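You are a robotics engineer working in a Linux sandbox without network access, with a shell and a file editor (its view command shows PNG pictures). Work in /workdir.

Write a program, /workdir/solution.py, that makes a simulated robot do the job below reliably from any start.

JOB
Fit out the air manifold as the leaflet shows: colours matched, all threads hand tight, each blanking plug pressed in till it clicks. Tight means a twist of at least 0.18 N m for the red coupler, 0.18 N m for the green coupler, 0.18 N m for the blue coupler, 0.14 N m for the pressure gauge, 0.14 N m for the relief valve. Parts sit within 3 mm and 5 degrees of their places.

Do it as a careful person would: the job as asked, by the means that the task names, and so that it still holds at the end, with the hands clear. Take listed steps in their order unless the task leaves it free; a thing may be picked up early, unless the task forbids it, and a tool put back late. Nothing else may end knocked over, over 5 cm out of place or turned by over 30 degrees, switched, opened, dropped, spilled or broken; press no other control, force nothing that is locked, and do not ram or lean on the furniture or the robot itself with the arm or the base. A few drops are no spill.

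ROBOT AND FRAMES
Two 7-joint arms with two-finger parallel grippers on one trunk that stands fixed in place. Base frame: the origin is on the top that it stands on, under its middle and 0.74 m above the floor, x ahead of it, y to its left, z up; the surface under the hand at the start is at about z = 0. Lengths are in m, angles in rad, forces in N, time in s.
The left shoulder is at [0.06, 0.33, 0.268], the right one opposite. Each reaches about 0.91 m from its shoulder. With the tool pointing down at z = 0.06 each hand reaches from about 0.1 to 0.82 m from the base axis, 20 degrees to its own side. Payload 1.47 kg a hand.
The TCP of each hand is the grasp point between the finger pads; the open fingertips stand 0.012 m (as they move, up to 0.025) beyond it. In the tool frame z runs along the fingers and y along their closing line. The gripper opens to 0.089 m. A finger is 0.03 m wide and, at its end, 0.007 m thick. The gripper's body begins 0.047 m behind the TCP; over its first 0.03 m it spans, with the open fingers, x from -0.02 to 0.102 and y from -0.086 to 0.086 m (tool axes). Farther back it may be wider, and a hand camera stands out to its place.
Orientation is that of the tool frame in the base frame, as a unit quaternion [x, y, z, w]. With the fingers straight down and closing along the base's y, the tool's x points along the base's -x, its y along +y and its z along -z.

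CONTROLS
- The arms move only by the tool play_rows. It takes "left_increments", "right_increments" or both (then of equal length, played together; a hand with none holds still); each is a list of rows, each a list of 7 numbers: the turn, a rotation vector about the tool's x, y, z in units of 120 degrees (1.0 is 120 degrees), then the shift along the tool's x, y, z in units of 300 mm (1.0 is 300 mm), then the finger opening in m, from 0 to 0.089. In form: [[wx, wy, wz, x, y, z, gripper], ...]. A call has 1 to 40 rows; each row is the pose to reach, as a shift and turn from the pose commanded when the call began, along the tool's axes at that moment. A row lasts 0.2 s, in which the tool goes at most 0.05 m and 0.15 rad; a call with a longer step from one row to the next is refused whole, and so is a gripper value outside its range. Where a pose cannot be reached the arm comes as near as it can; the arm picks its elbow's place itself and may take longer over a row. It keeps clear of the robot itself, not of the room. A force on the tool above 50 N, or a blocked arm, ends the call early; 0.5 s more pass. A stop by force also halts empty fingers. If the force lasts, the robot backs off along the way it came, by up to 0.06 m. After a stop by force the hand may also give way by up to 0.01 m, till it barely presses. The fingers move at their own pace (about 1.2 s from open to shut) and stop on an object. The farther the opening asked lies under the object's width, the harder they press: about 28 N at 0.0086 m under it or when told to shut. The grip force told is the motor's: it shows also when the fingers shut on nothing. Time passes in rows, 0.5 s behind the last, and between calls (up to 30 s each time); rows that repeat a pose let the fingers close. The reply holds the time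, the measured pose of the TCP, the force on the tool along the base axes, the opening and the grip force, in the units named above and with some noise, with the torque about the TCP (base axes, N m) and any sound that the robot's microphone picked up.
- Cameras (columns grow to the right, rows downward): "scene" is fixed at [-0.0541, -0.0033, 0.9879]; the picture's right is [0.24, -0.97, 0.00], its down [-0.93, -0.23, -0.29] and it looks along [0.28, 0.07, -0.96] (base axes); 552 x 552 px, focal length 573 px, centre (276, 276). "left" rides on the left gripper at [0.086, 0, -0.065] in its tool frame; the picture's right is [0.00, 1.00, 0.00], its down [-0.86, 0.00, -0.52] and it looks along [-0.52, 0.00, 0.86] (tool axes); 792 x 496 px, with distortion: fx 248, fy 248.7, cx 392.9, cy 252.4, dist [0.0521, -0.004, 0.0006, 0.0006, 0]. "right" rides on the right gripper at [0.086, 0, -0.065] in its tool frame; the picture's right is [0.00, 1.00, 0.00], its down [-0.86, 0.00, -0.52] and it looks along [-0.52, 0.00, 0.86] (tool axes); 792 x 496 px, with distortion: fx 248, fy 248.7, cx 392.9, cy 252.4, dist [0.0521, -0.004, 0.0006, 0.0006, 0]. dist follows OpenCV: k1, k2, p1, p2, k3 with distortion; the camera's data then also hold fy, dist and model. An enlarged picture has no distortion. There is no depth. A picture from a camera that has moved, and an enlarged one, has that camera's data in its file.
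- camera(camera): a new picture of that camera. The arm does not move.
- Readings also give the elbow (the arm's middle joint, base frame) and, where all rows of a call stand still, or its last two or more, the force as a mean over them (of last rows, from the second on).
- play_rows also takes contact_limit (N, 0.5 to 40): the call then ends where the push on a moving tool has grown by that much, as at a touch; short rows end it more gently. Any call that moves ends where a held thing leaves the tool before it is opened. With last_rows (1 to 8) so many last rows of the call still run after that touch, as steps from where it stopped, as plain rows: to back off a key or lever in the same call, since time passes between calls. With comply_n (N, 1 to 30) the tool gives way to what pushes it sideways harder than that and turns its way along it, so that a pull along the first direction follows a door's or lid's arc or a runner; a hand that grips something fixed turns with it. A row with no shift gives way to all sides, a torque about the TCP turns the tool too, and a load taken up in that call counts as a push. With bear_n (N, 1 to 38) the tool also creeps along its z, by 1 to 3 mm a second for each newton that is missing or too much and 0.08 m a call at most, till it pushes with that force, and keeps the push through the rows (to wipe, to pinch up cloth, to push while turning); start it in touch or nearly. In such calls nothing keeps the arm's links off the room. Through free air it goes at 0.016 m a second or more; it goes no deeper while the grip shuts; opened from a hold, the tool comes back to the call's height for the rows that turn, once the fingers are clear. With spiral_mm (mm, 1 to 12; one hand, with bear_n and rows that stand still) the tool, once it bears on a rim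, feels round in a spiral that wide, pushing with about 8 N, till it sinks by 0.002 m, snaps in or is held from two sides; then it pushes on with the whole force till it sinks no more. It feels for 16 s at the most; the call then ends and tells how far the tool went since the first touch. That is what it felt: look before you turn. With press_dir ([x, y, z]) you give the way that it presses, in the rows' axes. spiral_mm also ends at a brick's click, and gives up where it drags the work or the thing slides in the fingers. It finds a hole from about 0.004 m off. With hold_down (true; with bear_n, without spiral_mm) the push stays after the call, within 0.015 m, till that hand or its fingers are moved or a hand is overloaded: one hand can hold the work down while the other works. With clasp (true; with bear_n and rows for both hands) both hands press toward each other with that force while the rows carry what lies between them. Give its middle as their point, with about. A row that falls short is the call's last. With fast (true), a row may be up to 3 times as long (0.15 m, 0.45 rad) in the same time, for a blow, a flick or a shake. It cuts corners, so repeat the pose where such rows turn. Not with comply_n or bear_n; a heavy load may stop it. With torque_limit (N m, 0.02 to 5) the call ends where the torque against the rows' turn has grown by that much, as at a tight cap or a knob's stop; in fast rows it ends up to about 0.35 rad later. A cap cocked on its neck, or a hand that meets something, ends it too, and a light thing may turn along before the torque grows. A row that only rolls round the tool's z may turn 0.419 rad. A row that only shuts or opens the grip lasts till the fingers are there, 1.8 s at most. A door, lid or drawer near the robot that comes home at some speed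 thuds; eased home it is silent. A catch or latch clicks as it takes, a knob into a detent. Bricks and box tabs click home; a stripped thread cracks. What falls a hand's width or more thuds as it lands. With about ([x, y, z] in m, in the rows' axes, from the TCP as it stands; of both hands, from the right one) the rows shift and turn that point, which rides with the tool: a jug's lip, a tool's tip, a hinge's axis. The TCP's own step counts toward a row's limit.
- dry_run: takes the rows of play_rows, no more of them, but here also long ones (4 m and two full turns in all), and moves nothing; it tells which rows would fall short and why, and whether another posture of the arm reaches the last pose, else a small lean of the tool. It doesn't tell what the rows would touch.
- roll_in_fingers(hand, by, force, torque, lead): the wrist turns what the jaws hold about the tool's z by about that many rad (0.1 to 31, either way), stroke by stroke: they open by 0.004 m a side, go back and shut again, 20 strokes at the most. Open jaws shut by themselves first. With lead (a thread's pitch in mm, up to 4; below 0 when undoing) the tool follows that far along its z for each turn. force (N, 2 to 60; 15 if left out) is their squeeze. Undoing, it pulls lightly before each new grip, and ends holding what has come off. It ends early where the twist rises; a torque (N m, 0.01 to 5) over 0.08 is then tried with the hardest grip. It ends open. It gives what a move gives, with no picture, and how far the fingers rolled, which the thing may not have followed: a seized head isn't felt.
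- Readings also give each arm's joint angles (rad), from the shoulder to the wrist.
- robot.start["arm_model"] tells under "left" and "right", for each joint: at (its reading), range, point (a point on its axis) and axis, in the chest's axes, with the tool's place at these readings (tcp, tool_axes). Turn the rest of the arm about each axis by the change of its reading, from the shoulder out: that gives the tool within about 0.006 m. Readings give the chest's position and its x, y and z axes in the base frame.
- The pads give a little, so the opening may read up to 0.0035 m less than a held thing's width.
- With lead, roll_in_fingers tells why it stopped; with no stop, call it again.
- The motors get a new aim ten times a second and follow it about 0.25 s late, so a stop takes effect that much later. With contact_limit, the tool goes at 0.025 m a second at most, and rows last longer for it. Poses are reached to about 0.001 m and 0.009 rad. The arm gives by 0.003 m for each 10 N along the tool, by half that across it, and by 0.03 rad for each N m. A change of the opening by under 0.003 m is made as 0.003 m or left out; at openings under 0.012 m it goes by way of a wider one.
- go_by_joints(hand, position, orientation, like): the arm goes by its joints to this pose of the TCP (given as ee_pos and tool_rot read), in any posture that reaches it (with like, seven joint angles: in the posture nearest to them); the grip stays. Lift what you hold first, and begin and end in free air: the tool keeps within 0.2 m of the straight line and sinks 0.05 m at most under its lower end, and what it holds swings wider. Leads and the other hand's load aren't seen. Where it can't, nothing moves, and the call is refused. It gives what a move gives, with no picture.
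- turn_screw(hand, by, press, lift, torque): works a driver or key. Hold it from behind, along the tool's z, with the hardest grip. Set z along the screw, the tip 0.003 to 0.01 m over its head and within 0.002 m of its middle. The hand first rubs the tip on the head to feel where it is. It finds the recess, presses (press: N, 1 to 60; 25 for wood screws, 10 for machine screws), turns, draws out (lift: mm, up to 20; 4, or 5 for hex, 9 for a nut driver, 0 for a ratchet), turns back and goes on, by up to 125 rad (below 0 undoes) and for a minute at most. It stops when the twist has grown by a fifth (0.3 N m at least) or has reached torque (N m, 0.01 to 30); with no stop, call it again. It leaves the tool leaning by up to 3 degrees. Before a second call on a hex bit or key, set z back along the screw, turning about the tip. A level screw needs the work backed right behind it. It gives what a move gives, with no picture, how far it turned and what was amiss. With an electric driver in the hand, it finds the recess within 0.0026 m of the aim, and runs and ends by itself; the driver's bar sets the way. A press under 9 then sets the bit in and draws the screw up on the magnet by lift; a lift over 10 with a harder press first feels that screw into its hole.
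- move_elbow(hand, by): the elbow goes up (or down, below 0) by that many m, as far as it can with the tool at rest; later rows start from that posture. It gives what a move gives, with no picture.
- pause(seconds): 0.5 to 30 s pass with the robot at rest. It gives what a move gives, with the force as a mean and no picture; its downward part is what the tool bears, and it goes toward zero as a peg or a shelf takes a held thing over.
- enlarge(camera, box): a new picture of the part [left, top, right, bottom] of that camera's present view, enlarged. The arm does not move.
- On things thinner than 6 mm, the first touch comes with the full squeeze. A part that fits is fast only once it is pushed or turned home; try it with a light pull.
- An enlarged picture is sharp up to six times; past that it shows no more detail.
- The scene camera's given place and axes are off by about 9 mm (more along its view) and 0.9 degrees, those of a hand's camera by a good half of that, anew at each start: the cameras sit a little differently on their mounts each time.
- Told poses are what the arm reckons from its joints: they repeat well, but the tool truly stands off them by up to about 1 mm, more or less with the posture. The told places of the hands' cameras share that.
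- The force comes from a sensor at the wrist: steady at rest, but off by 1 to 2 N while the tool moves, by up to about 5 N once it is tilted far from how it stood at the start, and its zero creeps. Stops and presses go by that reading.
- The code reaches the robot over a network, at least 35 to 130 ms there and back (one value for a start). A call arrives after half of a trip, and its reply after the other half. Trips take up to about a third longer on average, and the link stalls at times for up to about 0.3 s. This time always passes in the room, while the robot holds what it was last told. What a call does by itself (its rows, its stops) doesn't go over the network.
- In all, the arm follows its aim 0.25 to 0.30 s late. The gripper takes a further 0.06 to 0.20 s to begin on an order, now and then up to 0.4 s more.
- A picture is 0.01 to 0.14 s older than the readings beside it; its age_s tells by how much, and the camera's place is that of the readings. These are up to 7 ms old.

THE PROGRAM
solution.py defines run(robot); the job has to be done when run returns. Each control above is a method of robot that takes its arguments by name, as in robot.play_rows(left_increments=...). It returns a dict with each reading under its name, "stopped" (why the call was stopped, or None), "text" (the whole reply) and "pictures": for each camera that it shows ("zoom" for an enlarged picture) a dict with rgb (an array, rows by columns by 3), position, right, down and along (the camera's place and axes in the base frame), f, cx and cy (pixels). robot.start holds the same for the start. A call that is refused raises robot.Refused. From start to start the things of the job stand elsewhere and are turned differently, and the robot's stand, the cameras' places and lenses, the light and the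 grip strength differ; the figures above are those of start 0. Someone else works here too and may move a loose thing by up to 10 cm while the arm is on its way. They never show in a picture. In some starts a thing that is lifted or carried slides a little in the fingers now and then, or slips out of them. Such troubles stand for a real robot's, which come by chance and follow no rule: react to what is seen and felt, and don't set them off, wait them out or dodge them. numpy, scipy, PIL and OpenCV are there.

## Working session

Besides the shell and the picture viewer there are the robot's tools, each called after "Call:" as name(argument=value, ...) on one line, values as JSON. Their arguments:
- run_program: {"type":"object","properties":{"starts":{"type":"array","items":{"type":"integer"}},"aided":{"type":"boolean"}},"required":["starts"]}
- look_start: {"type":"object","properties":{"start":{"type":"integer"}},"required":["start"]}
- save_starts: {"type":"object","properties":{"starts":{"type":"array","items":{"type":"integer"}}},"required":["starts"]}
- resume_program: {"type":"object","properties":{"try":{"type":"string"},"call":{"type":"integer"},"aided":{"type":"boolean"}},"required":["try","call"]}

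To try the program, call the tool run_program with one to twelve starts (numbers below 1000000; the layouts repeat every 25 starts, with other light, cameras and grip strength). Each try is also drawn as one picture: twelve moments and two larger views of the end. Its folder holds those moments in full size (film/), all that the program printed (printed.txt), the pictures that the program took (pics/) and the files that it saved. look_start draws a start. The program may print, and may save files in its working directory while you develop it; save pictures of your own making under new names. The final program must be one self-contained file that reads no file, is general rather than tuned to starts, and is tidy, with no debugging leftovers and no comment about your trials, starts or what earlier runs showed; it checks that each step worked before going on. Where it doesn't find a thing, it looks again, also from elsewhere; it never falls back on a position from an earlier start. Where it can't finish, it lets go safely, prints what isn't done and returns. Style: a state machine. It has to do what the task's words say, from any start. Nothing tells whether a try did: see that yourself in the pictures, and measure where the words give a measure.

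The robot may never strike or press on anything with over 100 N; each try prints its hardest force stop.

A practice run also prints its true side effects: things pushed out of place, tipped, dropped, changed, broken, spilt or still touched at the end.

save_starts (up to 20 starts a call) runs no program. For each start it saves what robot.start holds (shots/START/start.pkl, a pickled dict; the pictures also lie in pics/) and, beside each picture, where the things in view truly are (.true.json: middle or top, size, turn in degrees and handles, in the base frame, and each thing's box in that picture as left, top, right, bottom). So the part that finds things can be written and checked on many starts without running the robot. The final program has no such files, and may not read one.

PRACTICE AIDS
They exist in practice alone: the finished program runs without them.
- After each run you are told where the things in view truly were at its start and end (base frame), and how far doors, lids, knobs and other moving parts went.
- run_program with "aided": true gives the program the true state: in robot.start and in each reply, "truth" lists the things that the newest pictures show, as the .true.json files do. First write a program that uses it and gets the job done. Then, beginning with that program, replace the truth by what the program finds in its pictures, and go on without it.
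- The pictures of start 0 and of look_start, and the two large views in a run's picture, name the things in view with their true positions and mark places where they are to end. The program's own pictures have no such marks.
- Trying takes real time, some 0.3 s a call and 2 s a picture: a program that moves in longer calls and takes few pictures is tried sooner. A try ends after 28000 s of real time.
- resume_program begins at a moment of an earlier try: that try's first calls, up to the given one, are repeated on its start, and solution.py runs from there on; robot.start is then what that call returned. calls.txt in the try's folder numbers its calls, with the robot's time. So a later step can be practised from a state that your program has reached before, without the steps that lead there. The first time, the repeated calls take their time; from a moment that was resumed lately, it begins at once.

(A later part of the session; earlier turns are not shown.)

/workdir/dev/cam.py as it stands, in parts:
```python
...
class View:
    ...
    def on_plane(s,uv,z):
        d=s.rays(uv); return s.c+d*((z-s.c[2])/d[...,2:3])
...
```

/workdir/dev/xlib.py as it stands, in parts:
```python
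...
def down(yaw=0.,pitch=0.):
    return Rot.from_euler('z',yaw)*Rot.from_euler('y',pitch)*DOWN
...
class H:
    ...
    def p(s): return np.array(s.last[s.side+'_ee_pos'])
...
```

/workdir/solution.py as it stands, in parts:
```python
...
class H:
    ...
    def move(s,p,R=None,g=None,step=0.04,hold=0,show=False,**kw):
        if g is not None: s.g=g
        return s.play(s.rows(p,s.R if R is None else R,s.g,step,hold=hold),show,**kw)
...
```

```bash
mkdir -p /workdir/src; cd /workdir/src; cat > 00_head.py <<'E'
"""Fits out the air manifold in the leaflet's order: rings, couplers, gauge, relief valve, plugs."""
from dataclasses import dataclass, field
from itertools import combinations, product

import cv2
import numpy as np
from scipy.ndimage import gaussian_filter1d, map_coordinates
from scipy.optimize import least_squares
from scipy.spatial.transform import Rotation

UP = np.array([0.0, 0.0, 1.0])
SIDES = ("left", "right")


class Setback(Exception):
    """A step did not work; the state machine looks again and decides how to go on."""


def norm(v):
    return np.linalg.norm(v, axis=-1)


def unit(v):
    return np.asarray(v, float) / norm(v)[..., None]


def heading(angle):
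    return np.stack([np.cos(angle), np.sin(angle), 0 * angle], -1)


def azimuth(v):
    return np.arctan2(v[..., 1], v[..., 0])


def wrap(angle):
    return (angle + np.pi) % (2 * np.pi) - np.pi


def at_height(point, z):
    return np.array([point[0], point[1], z], float)


def tool_down(yaw, lean=0.0):
    """Tool axes with the fingers down and the camera toward yaw; a positive lean raises the camera."""
    return Rotation.from_euler("ZY", [yaw, -lean]).as_matrix() @ np.diag([1.0, -1.0, -1.0])
E
cat > 10_kin.py <<'E'


# ---------------------------------------------------------------- the robot's shape

FOLDED = np.array([0, 0, 0, np.pi, 0, 0, 0.0])
# Balls that cover the right arm when folded: link, x, y, z from its foot, radius.
ARM_BALLS = np.array([
    [0, 0, 0, -.01, .063], [0, 0, 0, .04, .046], [0, 0, 0, .065, .046], [0, 0, 0, .09, .046],
    [0, 0, 0, .115, .046], [0, 0, 0, .14, .046], [1, 0, 0, .165, .046], [1, 0, 0, .19, .046],
    [1, 0, 0, .215, .044], [1, 0, 0, .24, .044], [1, 0, 0, .267, .05], [1, 0, .04, .267, .055],
    [2, 0, .08, .267, .058], [2, 0, .08, .32, .05], [2, 0, .04, .37, .05], [2, 0, 0, .37, .052],
    [2, 0, 0, .42, .048], [3, 0, 0, .47, .047], [3, .02, 0, .52, .047], [3, .052, 0, .56, .055],
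    [4, .052, -.07, .56, .052], [4, .09, -.07, .51, .043], [4, .13, -.04, .47, .045],
    [4, .13, 0, .47, .048], [4, .13, 0, .41, .04], [5, .13, 0, .36, .04], [5, .13, -.035, .315, .03],
    [5, .13, -.065, .27, .03], [5, .13, -.05, .218, .045], [6, .13, .02, .218, .045],
    [6, .206, 0, .218, .046], [6, .206, 0, .185, .04], [6, .206, 0, .16, .04]])
# Balls that cover the right hand: x, y, z in the tool frame, radius, share of the opening added to y.
HAND_BALLS = np.array([
    [0, 0, -.16, .04, 0], [-.045, -.014, -.162, .012, 0], [0, .012, -.125, .04, 0],
    [0, -.012, -.125, .04, 0], [0, .02, -.09, .034, 0], [0, -.02, -.09, .034, 0],
    [0, .02, -.068, .026, 0], [0, -.02, -.068, .026, 0], [.055, 0, -.095, .012, 0],
    [.086, 0, -.067, .021, 0], [0, .022, -.05, .02, .5], [0, -.022, -.05, .02, -.5],
    [0, .008, -.015, .015, .5], [0, -.008, -.015, .015, -.5], [0, .002, .009, .01, .5],
    [0, -.002, .009, .01, -.5]])
FINGER_BALLS = 4
# Balls that cover the camera mast between the arms: x, y, z, radius.
MAST_BALLS = np.array(
    [[0, 0, .02, .05], [0, 0, .06, .04]]
    + [[x, y, .102, .014] for x in (.058, .035, .01, -.02, -.05, -.08) for y in (-.015, .015)]
    + [[-.18 * h, 0, .115 + h, .022] for h in np.arange(0, .7, .035)])


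class Chain:
    """Kinematics of one arm; every method takes a batch of joint vectors."""

    def __init__(self, start, side):
        model, chest = start["arm_model"][side], np.array(start["chest position"])
        self.zero, self.limits = np.array(model["at"]), np.array(model["range"])
        self.points, self.axes = np.array(model["point"]) + chest, unit(model["axis"])
        self.tcp = np.array(model["tcp"]) + chest
        self.tool = Rotation.from_matrix(np.array(model["tool_axes"]).T).as_matrix()
        self.foot = at_height(self.points[0], 0)
        self.mirror = np.array([1, -1 if side == "left" else 1, 1])
        links = ARM_BALLS[:, 0].astype(int)
        turns, shifts = self.frames(FOLDED)
        centres = ARM_BALLS[:, 1:4] * self.mirror + self.foot
        self.ball_places = np.einsum("kji,kj->ki", turns[0, links], centres - shifts[0, links])
        self.links = np.r_[links, np.full(len(HAND_BALLS), 7)]
        self.radii = np.r_[ARM_BALLS[:, 4], HAND_BALLS[:, 3]]

    def frames(self, joints):
        joints = np.atleast_2d(joints)
        turns, shifts = [np.tile(np.eye(3), (len(joints), 1, 1))], [np.zeros((len(joints), 3))]
        for axis, point, angle in zip(self.axes, self.points, (joints - self.zero).T):
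            turn = Rotation.from_rotvec(np.outer(angle, axis)).as_matrix()
            shifts.append(shifts[-1] + np.einsum("nij,nj->ni", turns[-1], point - turn @ point))
            turns.append(turns[-1] @ turn)
        return np.stack(turns, 1), np.stack(shifts, 1)

    def pose(self, joints):
        turns, shifts = self.frames(joints)
        return turns[:, 7] @ self.tcp + shifts[:, 7], turns[:, 7] @ self.tool

    def balls(self, joints, opening):
        turns, shifts = self.frames(joints)
        links = self.links[:len(ARM_BALLS)]
        arm = np.einsum("nkij,kj->nki", turns[:, links], self.ball_places) + shifts[:, links]
        hand = (HAND_BALLS[:, :3] + np.outer(HAND_BALLS[:, 4], [0, opening, 0])) * self.mirror
        hand = hand @ self.tool.T + self.tcp
        return np.concatenate([arm, np.einsum("nij,kj->nki", turns[:, 7], hand) + shifts[:, 7:]], 1)

    def solve(self, position, axes, joints, rounds=30):
        """Moves the joints by least change to the tool pose; returns them and which got there."""
        joints = np.array(np.atleast_2d(joints), float)
        for _ in range(rounds):
            turns, shifts = self.frames(joints)
            tcp = turns[:, 7] @ self.tcp + shifts[:, 7]
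            twist = Rotation.from_matrix(axes @ (turns[:, 7] @ self.tool).transpose(0, 2, 1))
            error = np.concatenate([position - tcp, 0.3 * twist.as_rotvec()], 1)
            spin = np.einsum("nkij,kj->nki", turns[:, :7], self.axes)
            pivot = np.einsum("nkij,kj->nki", turns[:, :7], self.points) + shifts[:, :7]
            jac = np.concatenate([np.cross(spin, tcp[:, None] - pivot), 0.3 * spin], 2)
            gram = jac.transpose(0, 2, 1) @ jac + 1e-4 * np.eye(6)
            step = (jac @ np.linalg.solve(gram, error[..., None]))[..., 0]
            joints += step * np.minimum(1, 0.4 / (np.abs(step).max(1, keepdims=True) + 1e-9))
            joints[:, :6] = np.clip(joints[:, :6], *(self.limits[:6] + [0.02, -0.02]).T)
        return joints, norm(error) < 5e-4
E
cd ../dev; cat > fitbody.py <<'E'
exec(open('../src/00_head.py').read()+open('../src/10_kin.py').read())
import pickle
np.set_printoptions(precision=3,suppress=True,linewidth=200)
d=pickle.load(open('../shots/0/start.pkl','rb')); c=Chain(d,'left')
rec=pickle.load(open('../runs/012_start0/rec.pkl','rb'))
Q=[r[0] for r in rec]+[np.array(q) for q in ([0.15,-0.61,0.47,2.76,-2.81,-0.95,2.6],[-0.13,-0.58,0.71,2.7,-2.68,-0.95,2.45],[-0.57,-1.57,0.11,3.16,-0.09,1.55,0.44])]
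B=c.balls(np.array(Q),0.035); i=np.where(c.links<=2)[0]; j=np.where(c.links>=5)[0]
D=norm(B[:,i,None]-B[:,None,j])-c.radii[i,None]-c.radii[None,j]
out=[]
for k in range(len(Q)):
    a,b=np.unravel_index(D[k].argmin(),D[k].shape); out.append('%d:%.0f(%d,%d)'%(k,D[k].min()*1000,i[a],j[b]-len(ARM_BALLS)))
print(*out)
E
python3 fitbody.py
```

```text
0:22(7,1) 1:26(10,-3) 2:21(10,-3) 3:25(3,10) 4:15(7,1) 5:30(7,1) 6:38(0,14) 7:28(0,15) 8:34(4,4) 9:30(0,14) 10:24(8,1) 11:31(7,2) 12:17(7,2) 13:26(4,10) 14:18(8,1) 15:32(8,1) 16:40(8,1) 17:38(0,15) 18:35(5,4) 19:35(5,4) 20:12(10,1) 21:26(8,2) 22:17(7,4) 23:25(5,10) 24:9(10,1) 25:23(10,1) 26:25(10,2) 27:18(10,2) 28:21(7,10) 29:22(10,1) 30:7(12,3) 31:9(12,1) 32:30(11,-4)
```

```bash
cd /workdir/dev; cat >> fitbody.py <<'E'
A0=ARM_BALLS.copy(); H0=np.vstack([HAND_BALLS[:2],[-.03,0,-.09,.025,0],HAND_BALLS[2:]])
def build(x):
    global ARM_BALLS,HAND_BALLS
    A=A0.copy(); H=H0.copy()
    H[1,:3]+=x[0:3]; H[2,:3]+=x[3:6]; A[1:6,4]+=x[6]; A[6:10,4]+=x[7]; A[10,4]+=x[8]; A[11:13,4]+=x[9]; H[[0],3]+=x[10]; A[-3:,4]+=x[11]; H[[11,12],3]+=x[12]; H[[3,4],3]+=x[13]; H[[5,6],3]+=x[14]
    ARM_BALLS,HAND_BALLS=A,H
    c=Chain(d,'left'); B=c.balls(np.array(Q),0.035); i=np.where(c.links<=2)[0]; j=np.where(c.links>=5)[0]
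    return (norm(B[:,i,None]-B[:,None,j])-c.radii[i,None]-c.radii[None,j]).min((1,2))
best=None; rng=np.random.default_rng(0)
keep=np.arange(len(Q))!=7
for t in range(12):
    r=least_squares(lambda x:np.r_[(build(x)-0.02)[keep],0.15*x],rng.normal(0,0.006,15),diff_step=1e-3,x_scale=0.01)
    if best is None or r.cost<best.cost: best=r
print(best.x*1000); print((build(best.x)*1000).round())
E
python3 fitbody.py | tail -2
```

```text
[10.326  5.625 18.108 -1.977  7.766  3.947  1.391 -2.957  7.658 -7.876 -3.317 -6.886  2.034 -9.763 -5.485]
[20. 20. 20. 22. 20. 20. 21. 20. 20. 21. 19. 20. 16. 22. 21. 20. 20. 20. 21. 20. 18. 19. 15. 21. 17. 21. 22. 20. 22. 22. 20. 20. 19.]
```

```bash
cd /workdir/src; python3 - <<'E'
s=open('10_kin.py').read()
a=s.index('ARM_BALLS = '); b=s.index('FINGER_BALLS')
s=s[:a]+'''ARM_BALLS = np.array([
    [0, 0, 0, -.01, .063], [0, 0, 0, .04, .047], [0, 0, 0, .065, .047], [0, 0, 0, .09, .047],
    [0, 0, 0, .115, .047], [0, 0, 0, .14, .047], [1, 0, 0, .165, .043], [1, 0, 0, .19, .043],
    [1, 0, 0, .215, .041], [1, 0, 0, .24, .041], [1, 0, 0, .267, .058], [1, 0, .04, .267, .047],
    [2, 0, .08, .267, .05], [2, 0, .08, .32, .05], [2, 0, .04, .37, .05], [2, 0, 0, .37, .052],
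    [2, 0, 0, .42, .048], [3, 0, 0, .47, .047], [3, .02, 0, .52, .047], [3, .052, 0, .56, .055],
    [4, .052, -.07, .56, .052], [4, .09, -.07, .51, .043], [4, .13, -.04, .47, .045],
    [4, .13, 0, .47, .048], [4, .13, 0, .41, .04], [5, .13, 0, .36, .04], [5, .13, -.035, .315, .03],
    [5, .13, -.065, .27, .03], [5, .13, -.05, .218, .045], [6, .13, .02, .218, .045],
    [6, .206, 0, .218, .039], [6, .206, 0, .185, .033], [6, .206, 0, .16, .033]])
# Balls that cover the right hand: x, y, z in the tool frame, radius, share of the opening added to y.
HAND_BALLS = np.array([
    [0, 0, -.16, .037, 0], [-.035, -.008, -.144, .012, 0], [-.032, .008, -.086, .025, 0],
    [0, .012, -.125, .03, 0], [0, -.012, -.125, .03, 0], [0, .02, -.09, .029, 0],
    [0, -.02, -.09, .029, 0], [0, .02, -.068, .026, 0], [0, -.02, -.068, .026, 0],
    [.055, 0, -.095, .012, 0], [.086, 0, -.067, .021, 0], [0, .022, -.05, .022, .5],
    [0, -.022, -.05, .022, -.5], [0, .008, -.015, .015, .5], [0, -.008, -.015, .015, -.5],
    [0, .002, .009, .01, .5], [0, -.002, .009, .01, -.5]])
'''+s[b:]
open('10_kin.py','w').write(s)
E
cd ../dev; python3 - <<'E'
from cam import *
import pickle
np.set_printoptions(precision=3,suppress=True)
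L=pickle.load(open('../runs/005_start0/log.pkl','rb')); v=View(L[0]['pic'])
print('wall',v.on_plane(np.array([[100.,376],[200,374],[600,372]]),0),'leaflet',v.on_plane(np.array([[307.,304],[543,296]]),0))
print('manifold',v.on_plane(np.array([[223.,109],[525,113],[515,158],[239,154]]),0.04), 'pipe',v.on_plane(np.array([535.,132]),0))
E
```

```text
wall [[ 0.679 -0.575  0.   ]
 [ 0.684 -0.375  0.   ]
 [ 0.675  0.496  0.   ]] leaflet [[ 0.484 -0.109  0.   ]
 [ 0.463  0.316  0.   ]]
manifold [[ 0.175 -0.127  0.04 ]
 [ 0.178  0.188  0.04 ]
 [ 0.222  0.189  0.04 ]
 [ 0.218 -0.126  0.04 ]] pipe [0.2   0.224 0.   ]
```

```bash
cd /workdir/src; cat > 20_view.py <<'E'


# ---------------------------------------------------------------- pictures

class View:
    """One picture with its camera; mount is the camera's shift and turn from its told place."""

    def __init__(self, picture, mount=np.zeros(6)):
        self.rgb = np.asarray(picture["rgb"])
        axes = np.column_stack([picture["right"], picture["down"], picture["along"]])
        self.told = np.array(picture["position"], float), Rotation.from_matrix(axes).as_matrix()
        self.focus = np.array([picture["f"], picture.get("fy", picture["f"])])
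        self.centre = np.array([picture["cx"], picture["cy"]]) - 0.5
        self.dist = np.array(picture.get("dist", np.zeros(5)), float)
        self.size = np.array(self.rgb.shape[1::-1])
        self.set_mount(mount)

    def set_mount(self, mount):
        position, axes = self.told
        self.position = position + axes @ mount[:3]
        self.axes = axes @ Rotation.from_rotvec(mount[3:]).as_matrix()

    def project(self, points):
        local = (np.asarray(points, float) - self.position) @ self.axes
        depth = np.maximum(local[..., 2], 0.35 * norm(local))
        x, y = local[..., 0] / depth, local[..., 1] / depth
        k1, k2, p1, p2, k3 = self.dist
        r2 = x * x + y * y
        gain = 1 + r2 * (k1 + r2 * (k2 + r2 * k3))
        bent = np.stack([x * gain + 2 * p1 * x * y + p2 * (r2 + 2 * x * x),
                         y * gain + p1 * (r2 + 2 * y * y) + 2 * p2 * x * y], -1)
        return np.where(local[..., 2:] >= depth[..., None], bent * self.focus + self.centre, -1e3)

    def sees(self, points, margin=0):
        pixels = self.project(points)
        return np.all((pixels >= margin) & (pixels <= self.size - 1 - margin), axis=-1)

    def rays(self, pixels):
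        flat = (np.asarray(pixels, float).reshape(-1, 1, 2) - self.centre) / self.focus
        flat = cv2.undistortPoints(flat, np.eye(3), self.dist).reshape(np.shape(pixels))
        return unit(np.concatenate([flat, np.ones(flat.shape[:-1] + (1,))], -1) @ self.axes.T)

    def on_plane(self, pixels, z):
        rays = self.rays(pixels)
        return self.position + rays * (z - self.position[2]) / np.minimum(rays[..., 2:], -1e-3)

    def sample(self, points, image=None):
        """Colours at points of the room, given as a two-dimensional array of points."""
        pixels = self.project(points).astype(np.float32)
        return cv2.remap(self.rgb if image is None else image, pixels, None, cv2.INTER_LINEAR)
E
cat > 40_plan.py <<'E'


# ---------------------------------------------------------------- postures and routes

TRAVEL_HEIGHT = 0.18
SELF_GAP = 0.023
LEANS = (0.0, -0.13, -0.24)


def ball_gaps(centres, radii, others, other_radii):
    """For each posture, the least gap between its balls and the other balls."""
    others = np.broadcast_to(others, centres.shape[:1] + others.shape[-2:])
    squares = ((centres ** 2).sum(-1)[:, :, None] + (others ** 2).sum(-1)[:, None]
               - 2 * centres @ others.transpose(0, 2, 1))
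    return (np.sqrt(np.maximum(squares, 0)) - radii[:, None] - other_radii).min((1, 2))


def is_flipped(joints):
    """Close to its own foot an arm only reaches down with the wrist turned over."""
    return np.abs(joints[..., 4]) > np.pi / 2


@dataclass
class Station:
    """A way to bring one hand down to a point: the posture at the top and the tool's turn."""
    cost: float
    joints: np.ndarray
    yaw: float
    lean: float
    column: np.ndarray

    @property
    def axes(self):
        return tool_down(self.yaw, self.lean)


class Planner:
    """Chooses postures and routes that keep clear of the robot itself and of what was seen."""

    def __init__(self, chains, bench):
        self.chains, self.bench = chains, bench

    def gaps(self, side, joints, opening, skip=None):
        """How much room each posture has to spare, the other arm's moving links aside."""
        chain = self.chains[side]
        other = self.chains[SIDES[side == "left"]]
        balls, radii, links = chain.balls(joints, opening), chain.radii, chain.links
        moving, outer, inner = links >= 2, links >= 5, links <= 2
        column = ARM_BALLS[(ARM_BALLS[:, 0] <= 1) & (ARM_BALLS[:, 2] == 0), 1:]
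        fixed = np.vstack([MAST_BALLS, column + np.r_[other.foot, 0]])
        low = balls[..., 2] - radii
        gaps = [ball_gaps(balls[:, outer], radii[outer], balls[:, inner], radii[inner]) - SELF_GAP,
                ball_gaps(balls[:, moving], radii[moving], fixed[:, :3], fixed[:, 3]) - SELF_GAP,
                low[:, (links >= 3) & (links < 7)].min(1) - 0.05,
                low[:, links == 7][:, :-FINGER_BALLS].min(1) - 0.008]
        things = self.bench.obstacles(skip)
        if len(things):
            gaps.append(ball_gaps(balls[:, outer], radii[outer], things[:, :3], things[:, 3]) - 0.002)
        gaps.append(FREE_DEPTH - (self.bench.depth(balls[:, moving]) + radii[moving]).max(1))
        return np.min(gaps, axis=0)

    def slack(self, side, joints):
        limits = self.chains[side].limits
        return np.minimum(joints - limits[:, 0], limits[:, 1] - joints)

    def seeds(self, side, position):
        chain = self.chains[side]
        turn = chain.mirror[1] * azimuth(position - chain.foot)
        plain = [[turn + s, -0.5, -s, 2.5, -s / 2, 1.1, 0] for s in (0, -0.6, 0.6)]
        flipped = [[turn + s, -0.5, -0.8 * s, 2.7, 2.7, -0.9, 0] for s in (0.6, 1.0, 1.4)]
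        return np.array(plain + flipped)

    def postures(self, side, position, turns):
        """Postures for each of the tool's turns, and the index of the turn that each serves."""
        chain = self.chains[side]
        seeds = self.seeds(side, position)
        index = np.repeat(np.arange(len(turns)), len(seeds))
        joints, axes = np.tile(seeds, (len(turns), 1)), turns[index]
        rolled = np.einsum("nji,nj->ni", chain.pose(joints)[1], axes[:, :, 0])
        joints[:, 6] = chain.mirror[1] * azimuth(rolled)
        joints, solved = chain.solve(position, axes, joints)
        joints[:, 6] = wrap(joints[:, 6])
        solved &= ~is_flipped(joints) | ((joints[:, 4] > 0) & (joints[:, 5] < 0))
        solved &= is_flipped(joints) | (joints[:, 5] > 0)
        return joints[solved], index[solved]

    def top_of(self, point):
        """Where a hand starts its way down: over the point, but not close to a shoulder."""
        top = at_height(point, TRAVEL_HEIGHT)
        for foot, room in [(c.foot, 0.165) for c in self.chains.values()] + [(np.zeros(3), 0.17)]:
            away = at_height(point, 0) - foot
            top = top + unit(away) * max(0.0, room - norm(away))
        return top

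    def stations(self, side, point, opening, lean, now, skip=None, roll=0.0, yaws=None):
        """All ways down to the point for this hand, the best first."""
        chain = self.chains[side]
        yaws = np.arange(-np.pi, np.pi, np.pi / 15) if yaws is None else np.asarray(yaws)
        turns = np.array([tool_down(yaw, lean) for yaw in yaws])
        top, over = self.top_of(point), point + 0.045 * UP
        joints, index = self.postures(side, top, turns)
        if not len(joints):
            return []
        column, fits = [joints], np.ones(len(joints), bool)
        for position in ((top + over) / 2, over, point):
            joints, solved = chain.solve(position, turns[index], joints, rounds=8)
            column.append(joints)
            fits &= solved
        for turn in (-roll, roll) if roll else ():
            column.append(joints + turn * np.eye(7)[6])
        column = np.stack(column, 1)
        flat = column.reshape(-1, 7)
        gaps = self.gaps(side, flat, opening, skip).reshape(len(column), -1).min(1)
        slack = self.slack(side, column).min(1)
        fits &= (gaps > 0) & (slack.min(1) > 0.04)
        hand = chain.balls(joints, opening)[:, chain.links == 7]
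        cost = (3 * np.maximum(0, 1 - gaps / 0.025) ** 2
                + 2 * (np.maximum(0, 1 - slack / [.4, .4, .4, .2, .2, .3, .5]) ** 2).sum(1)
                + 8 * np.maximum(0, self.bench.depth(hand).max(1) - 0.1)
                + 0.3 * np.abs(column[:, 0, 2]) + 0.04 * np.abs(column[:, 0] - now).sum(1) + 12 * abs(lean))
        return [Station(cost[k], column[k, 0], yaws[index[k]], lean, column[k])
                for k in np.argsort(cost) if fits[k]]

    def leg(self, start, goal):
        count = 2 + int(np.abs(goal - start).max() / 0.1)
        return np.linspace(start, goal, count)

    def route(self, side, start, goal, opening, loaded=False, other_balls=None):
        """Postures to pass on the way from start to goal, or None."""
        chain = self.chains[side]
        ends = np.array([start, goal])
        least_gap = min(0.004, self.gaps(side, ends, opening).min() - 0.002)
        positions, axes = chain.pose(ends)
        floor = positions[:, 2].min() - 0.015
        upright = min(0.85, -axes[:, 2, 2].max() - 0.02) if loaded else -0.5

        def is_free(a, b):
            joints = self.leg(a, b)
            positions, axes = chain.pose(joints)
            if positions[:, 2].min() < min(floor, 0.2) or -axes[:, 2, 2].max() < upright:
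                return False
            if other_balls is not None:
                if ball_gaps(chain.balls(joints, opening), chain.radii, *other_balls).min() < 0.03:
                    return False
            return self.gaps(side, joints, opening).min() >= least_gap

        if is_free(start, goal):
            return [goal]
        vias = self.vias(side, {bool(flip) for flip in is_flipped(ends)})
        vias = np.vstack([np.c_[vias[:, :6], np.full(len(vias), roll)]
                          for roll in (start[6], ends[:, 6].mean(), goal[6])])
        vias = vias[self.gaps(side, vias, opening) > 0.01]
        out, back = norm(vias - start), norm(vias - goal)
        leaves = [k for k in np.argsort(out)[:60] if is_free(start, vias[k])]
        arrives = [k for k in np.argsort(back)[:60] if is_free(vias[k], goal)]
        pairs = sorted(product(leaves, arrives),
                       key=lambda p: out[p[0]] + norm(vias[p[0]] - vias[p[1]]) + back[p[1]] + (p[0] != p[1]))
        for a, b in pairs[:400]:
            if a == b or is_free(vias[a], vias[b]):
                return [vias[a], goal] if a == b else [vias[a], vias[b], goal]
        return None

    def vias(self, side, flips):
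        """Roomy postures all round the arm's foot, with the tool pointing down."""
        chain = self.chains[side]
        ring = []
        for flip, reach, height in product(sorted(flips), (0.21, 0.3), (0.21, 0.32)):
            position = chain.foot + [reach, 0, height]
            seed = self.seeds(side, position)[3 * flip]
            joints = chain.solve(position, chain.pose(seed)[1] * 0 + tool_down(np.pi * flip), seed)[0][0]
            ring += [joints + turn * np.eye(7)[0] for turn in np.arange(-2.8, 2.81, 0.4)]
        ring = np.array(ring)
        return ring[self.slack(side, ring)[:, :6].min(1) > 0.03]
E
```

```text
(no output)
```

```bash
cd /workdir/src; sed -i 's/chain.solve(position, chain.pose(seed)\[1\] \* 0 + tool_down(np.pi \* flip), seed)/chain.solve(position, tool_down(np.pi * flip), seed)/' 40_plan.py
cat > 50_arm.py <<'E'


# ---------------------------------------------------------------- moving an arm

WIDE_OPEN = 0.089
ROW_TURN, ROW_SHIFT = np.radians(120), 0.3


class Arm:
    """One arm with its hand and camera; readings is shared by both arms."""

    def __init__(self, robot, side, readings):
        self.robot, self.side, self.readings = robot, side, readings
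        self.chain = Chain(robot.start, side)
        self.opening = min(WIDE_OPEN, round(self.width, 3))
        self.mount = np.zeros(6)
        self.calibrated = False
        self.grasp = None

    @property
    def position(self):
        return np.array(self.readings[self.side + "_ee_pos"])

    @property
    def axes(self):
        return Rotation.from_quat(self.readings[self.side + "_tool_rot"]).as_matrix()

    @property
    def joints(self):
        return np.array(self.readings[self.side + "_joint angles"])

    @property
    def width(self):
        return self.readings[self.side + "_grip_width"]

    def balls(self):
        return self.chain.balls(self.joints, self.opening)[0], self.chain.radii

    def command(self, name, **arguments):
        try:
            reply = getattr(self.robot, name)(**arguments)
        except self.robot.Refused as refusal:
            raise Setback(f"{name} was refused: {refusal}") from None
        self.readings.update({key: value for key, value in reply.items() if key.startswith(SIDES)})
        return reply

    def play(self, rows, **limits):
        return self.command("play_rows", **{self.side + "_increments": rows}, **limits)

    def rows_along(self, points, axes=None, pace=0.03):
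        """Rows that pass the points in turn; the tool takes its new axes on the first stretch."""
        here, frame = self.position, self.axes
        turn = np.zeros(3) if axes is None else Rotation.from_matrix(frame.T @ axes).as_rotvec()
        rows, shift, turned = [], np.zeros(3), np.zeros(3)
        for point in points:
            goal = (point - here) @ frame
            count = int(max(norm(goal - shift) / pace, norm(turn - turned) / 0.13)) + 1
            for share in np.arange(1, count + 1) / count:
                rows.append([*((turned + share * (turn - turned)) / ROW_TURN).tolist(),
                             *((shift + share * (goal - shift)) / ROW_SHIFT).tolist(), float(self.opening)])
            shift, turned = goal, turn
        return rows

    def can_reach(self, points, axes=None):
        rows = self.rows_along(points, axes, pace=0.02)
        return "fall short" not in self.command("dry_run", **{self.side + "_increments": rows})["text"]

    def glide(self, *points, axes=None, pace=0.03, **limits):
        """Moves through free air; anything that stops the move is a setback."""
        reply = self.play(self.rows_along(points, axes, pace), **limits)
        if reply["stopped"] or norm(self.position - points[-1]) > 0.004:
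            raise Setback(f"the {self.side} hand did not get there: {reply['stopped'] or 'out of reach'}")

    def settle(self, point, axes=None):
        """Takes out what is left of the error after a move."""
        for _ in range(3):
            if norm(self.position - point) < 0.0003:
                break
            self.glide(point, axes=axes)

    def grip(self, opening):
        self.opening = opening
        return self.play([[0, 0, 0, 0, 0, 0, float(opening)]])

    def swing(self, goal):
        """Goes to a posture by the joints, in pieces short enough to keep to the planned line."""
        start = self.joints
        count = int(np.abs((goal - start) * [1, 1, 1, 1, 1, 1.4, 0.3]).max() / 1.0) + 1
        for joints in np.linspace(start, goal, count + 1)[1:]:
            position, axes = self.chain.pose(joints)
            reply = self.command("go_by_joints", hand=self.side, position=position[0].tolist(), like=joints.tolist(),
                                 orientation=Rotation.from_matrix(axes[0]).as_quat().tolist())
            if reply["stopped"]:
                raise Setback(f"the {self.side} arm was stopped on its way: {reply['stopped']}")

    def look(self):
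        return View(self.command("camera", camera=self.side)["pictures"][self.side], self.mount)

    def expected_view(self):
        """The camera's present place and lens, without a new picture."""
        start = self.robot.start
        picture = dict(start["pictures"][self.side])
        turn = self.axes @ Rotation.from_quat(start[self.side + "_tool_rot"]).as_matrix().T
        picture["position"] = self.position + turn @ (picture["position"] - np.array(start[self.side + "_ee_pos"]))
        picture.update({key: turn @ picture[key] for key in ("right", "down", "along")})
        return View(picture, self.mount)

    def look_closely(self, point, radius):
        """An enlarged picture of the ball of this radius round the point, or None if out of view."""
        view = self.expected_view()
        if not view.sees(point, margin=12):
            return None
        reach = np.abs(view.project(point + radius * np.vstack([view.axes.T[:2], -view.axes.T[:2]]))
                       - view.project(point)).max(0)
        half = view.size / 2 * np.clip((2 * reach / view.size).max(), 1 / 6, 0.5)
        middle = np.clip(view.project(point), half, view.size - half)
        box = np.round(np.r_[middle - half, middle + half]).astype(int).tolist()
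        return View(self.command("enlarge", camera=self.side, box=box)["pictures"]["zoom"], self.mount)
E
cat > 30_find.py <<'E'


# ---------------------------------------------------------------- finding things

COLOURS = ("red", "green", "blue")
HUES = {"red": (0, 11), "green": (132, 40), "blue": (228, 20), "yellow": (50, 11)}
MANIFOLD_TOP, STUD_TOP = 0.040, 0.058
TAG_OFFSET = 0.0165
PORTS = {"gauge": 0.135, "red": 0.0625, "green": 0.0, "blue": -0.0625, "valve": -0.135}
FREE_DEPTH = 0.42


def colour_mask(rgb, colour):
    hsv = cv2.cvtColor(cv2.GaussianBlur(rgb, (0, 0), 0.7).astype(np.float32) / 255, cv2.COLOR_RGB2HSV)
    hue, spread = HUES[colour]
    strong = {"red": 0.45, "green": 0.25, "blue": 0.42, "yellow": 0.4}[colour]
    return (np.abs((hsv[..., 0] - hue + 180) % 360 - 180) < spread) & (hsv[..., 1] > strong) & (hsv[..., 2] > 0.1)


def blobs(view, mask, z):
    """Middle and area of each patch of the mask, as if it lay level at this height."""
    count, labels, stats, middles = cv2.connectedComponentsWithStats(mask.astype(np.uint8))
    found = []
    for k in range(1, count):
        if stats[k, cv2.CC_STAT_AREA] >= 6:
            middle, right, below = view.on_plane(middles[k] + [[0, 0], [1, 0], [0, 1]], z)
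            found.append((middle, stats[k, cv2.CC_STAT_AREA] * norm(np.cross(right - middle, below - middle))))
    return found


@dataclass
class Manifold:
    """Where the manifold lies: its middle stud at table height, and the way to its inlet."""
    middle: np.ndarray
    along: np.ndarray

    @property
    def back(self):
        return np.cross(self.along, UP)

    def stud(self, port):
        return at_height(self.middle + PORTS[port] * self.along, STUD_TOP)


def find_manifold(view):
    """Looks for the red, green and blue tags in a row; gives the manifold or None."""
    tags = [[middle for middle, area in blobs(view, colour_mask(view.rgb, colour), MANIFOLD_TOP)
             if 1.2e-4 < area < 1.2e-3 and norm(middle) < 0.8] for colour in COLOURS]
    best, least = None, 0.014
    for red, green in product(*tags[:2]):
        if abs(norm(red - green) - PORTS["red"]) > 0.01:
            continue
        for blue in tags[2]:
            misfit = norm(red + blue - 2 * green) + abs(norm(red - blue) - 2 * PORTS["red"])
            along = unit(red - blue)
            if misfit < least and along[1] > 0:
                middle = (red + green + blue) / 3 + TAG_OFFSET * np.cross(along, UP)
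                best, least = Manifold(at_height(middle, 0), along), misfit
    return best


class Bench:
    """What is known of the things on the table."""

    def __init__(self):
        self.manifold = None

    def depth(self, points):
        """How far points lie behind the manifold, toward the leaflet and the wall."""
        if self.manifold is None:
            return points[..., 0] - 0.2
        return (points - self.manifold.middle) @ self.manifold.back

    def obstacles(self, skip=None):
        return np.zeros((0, 4))
E
cd ../dev; cat > wrap.py <<'E'


# ---- development logging
import pickle, time, traceback, sys
np.set_printoptions(precision=4, suppress=True, linewidth=200)
class Spy:
    def __init__(s, robot):
        s.r = robot; s.start = robot.start; s.Refused = robot.Refused; s.log = []; s.n = 0; s.tag = ''; s.clock = 0; s.truth = robot.start.get('truth')
    def __getattr__(s, name):
        def call(**kw):
            try: r = getattr(s.r, name)(**kw)
            except s.Refused as e:
                s.log.append(dict(n=s.n, name=name, kw=kw, refused=str(e), tag=s.tag)); raise
            s.n += 1; s.clock = r.get('clock', s.clock)
            d = {k: v for k, v in r.items() if k != 'pictures'}
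            d['pictures'] = {c: {a: b for a, b in p.items() if a != 'rgb'} for c, p in r['pictures'].items()}
            s.log.append(dict(n=s.n, name=name, kw=kw, reply=d, tag=s.tag))
            return r
        return call
    def save(s): pickle.dump(s.log, open('log.pkl', 'wb'))
def short(r): return ' | '.join(l for l in r['text'].split('\n') if not l.startswith(('left_','right_','chest','clock')))
_run = run
def run(robot):
    global SPY
    SPY = Spy(robot)
    try: _run(SPY)
    except Exception: traceback.print_exc(file=sys.stdout)
    finally: SPY.save()
E
cat > d1.py <<'E'

def run(robot):
    readings=dict(robot.start); arms={s:Arm(robot,s,readings) for s in SIDES}; bench=Bench()
    pl=Planner({s:a.chain for s,a in arms.items()},bench)
    for c in ('scene','left','right'): bench.manifold=bench.manifold or find_manifold(View(robot.start['pictures'][c]))
    def go(a,q):
        o=arms[SIDES[a.side=='left']]
        route=pl.route(a.side,a.joints,q,a.opening,other_balls=o.balls())
        if route is None: print('no route',a.side,q); return False
        for j in route: a.swing(j)
        return True
    def to(a,p,yaw):
        q,_=pl.postures(a.side,np.array(p),np.array([tool_down(yaw)]))
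        q=q[~is_flipped(q)]; q=q[(pl.gaps(a.side,q,a.opening)>0)&(pl.slack(a.side,q).min(1)>0.1)]
        if not len(q): print('no posture',a.side,p,yaw); return False
        return go(a,q[np.argmin(np.abs(q[:,2]))])
    for a in arms.values():
        if a.position[2]<0.33: a.glide(at_height(a.position,0.33))
    for a in arms.values():
        s=1 if a.side=='left' else -1
        if to(a,[0.27,0.18*s,0.33],np.pi):
            robot.tag='survey'; v=a.look(); bench.manifold=find_manifold(v) or bench.manifold
    m=bench.manifold; print('manifold',m)
    for a in arms.values():
        robot.tag='parts'
        for t in robot.truth:
            if t['name'] not in('leaflet','parts board','can of leak finder') and np.sign((t['centre']-m.middle)@m.along)==np.sign(a.chain.foot[1]):
                robot.tag='part '+t['name']; a.look_closely(np.array(t['centre']),0.04)
    for a in arms.values():
        o=arms[SIDES[a.side=='left']]
        port=min(PORTS,key=lambda p:abs(norm(m.stud(p)-a.chain.foot)-0.3))
        st=[s for s in pl.stations(a.side,at_height(m.stud(port),0.115),0.089,0,a.joints,roll=1.2) if not is_flipped(s.joints)]
        if not st: print('no station'); continue
        st=st[0]
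        if ball_gaps(a.chain.balls(st.column,0.089),a.chain.radii,*o.balls()).min()<0.05:
            s=1 if o.side=='left' else -1
            to(o,o.chain.foot+heading(azimuth(m.back)+s*1.0)*0.24+[0,0,0.33],azimuth(m.back)+s*1.0)
        if not go(a,st.joints): continue
        for z,dy in ((0.18,0),(0.18,-1.2),(0.115,-1.2),(0.115,0),(0.115,1.2),(0.18,1.2)):
            a.glide(at_height(m.stud(port),z),axes=tool_down(st.yaw+dy))
            robot.tag='calw'; a.look()
            for p in PORTS:
                if norm(m.stud(p)-m.stud(port))<0.08: robot.tag='cal '+p; a.look_closely(m.stud(p),0.02)
        to(a,[0.27,0.2*(1 if a.side=='left' else -1),0.33],np.pi)
E
cat > mk.sh <<'E'
#!/bin/bash
# mk.sh [driver]: builds solution.py; with a driver, that replaces the job
cd /workdir
if [ "$1" = final ]; then cat src/*.py > solution.py; else cat src/*.py $1 dev/wrap.py > solution.py; fi
python3 -m py_compile solution.py
E
chmod +x mk.sh; ./mk.sh dev/d1.py; cat > t1.py <<'E'
exec(open('../solution.py').read())
d=pickle.load(open('../shots/6/start.pkl','rb')); bench=Bench(); bench.manifold=find_manifold(View(d['pictures']['scene'])); print(bench.manifold)
pl=Planner({s:Chain(d,s) for s in SIDES},bench)
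for p in ([.173,.308,.032],[.16,.229,.032],[.29,.206,.045],[.193,.076,.1]):
  for lean in LEANS:
    t=time.time(); st=pl.stations('left',np.array(p),0.04,lean,np.array(d['left_joint angles'])); print(p,lean,len(st),'%.2fs'%(time.time()-t),st and (round(st[0].cost,2),st[0].joints.round(2),round(st[0].yaw,2)))
    if st:
        t=time.time(); r=pl.route('left',np.array(d['left_joint angles']),st[0].joints,0.04); print('  route',r and len(r),time.time()-t); break
E
python3 t1.py
```

```text
Manifold(middle=array([ 0.1898, -0.0604,  0.    ]), along=array([-0.0062,  1.    ,  0.    ]))
[0.173, 0.308, 0.032] 0.0 0 0.17s []
[0.173, 0.308, 0.032] -0.13 9 0.13s (np.float64(4.56), array([ 1.39, -0.59, -0.79,  2.6 ,  2.71, -1.15, -2.84]), np.float64(-0.63))
  route 1 0.0035750865936279297
[0.16, 0.229, 0.032] 0.0 67 0.12s (np.float64(0.65), array([ 1.47, -0.55, -0.44,  2.65,  2.87, -1.02, -1.92]), np.float64(-0.0))
  route 1 0.002249002456665039
[0.29, 0.206, 0.045] 0.0 115 0.09s (np.float64(0.39), array([ 0.49, -0.71,  0.  ,  2.79,  0.  ,  1.07, -2.02]), np.float64(-2.51))
  route 1 0.0017781257629394531
[0.193, 0.076, 0.1] 0.0 116 0.08s (np.float64(0.11), array([ 1.09, -0.6 ,  0.  ,  2.72,  0.  ,  1.02, -2.47]), np.float64(2.72))
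  route 1 0.00151824951171875
```

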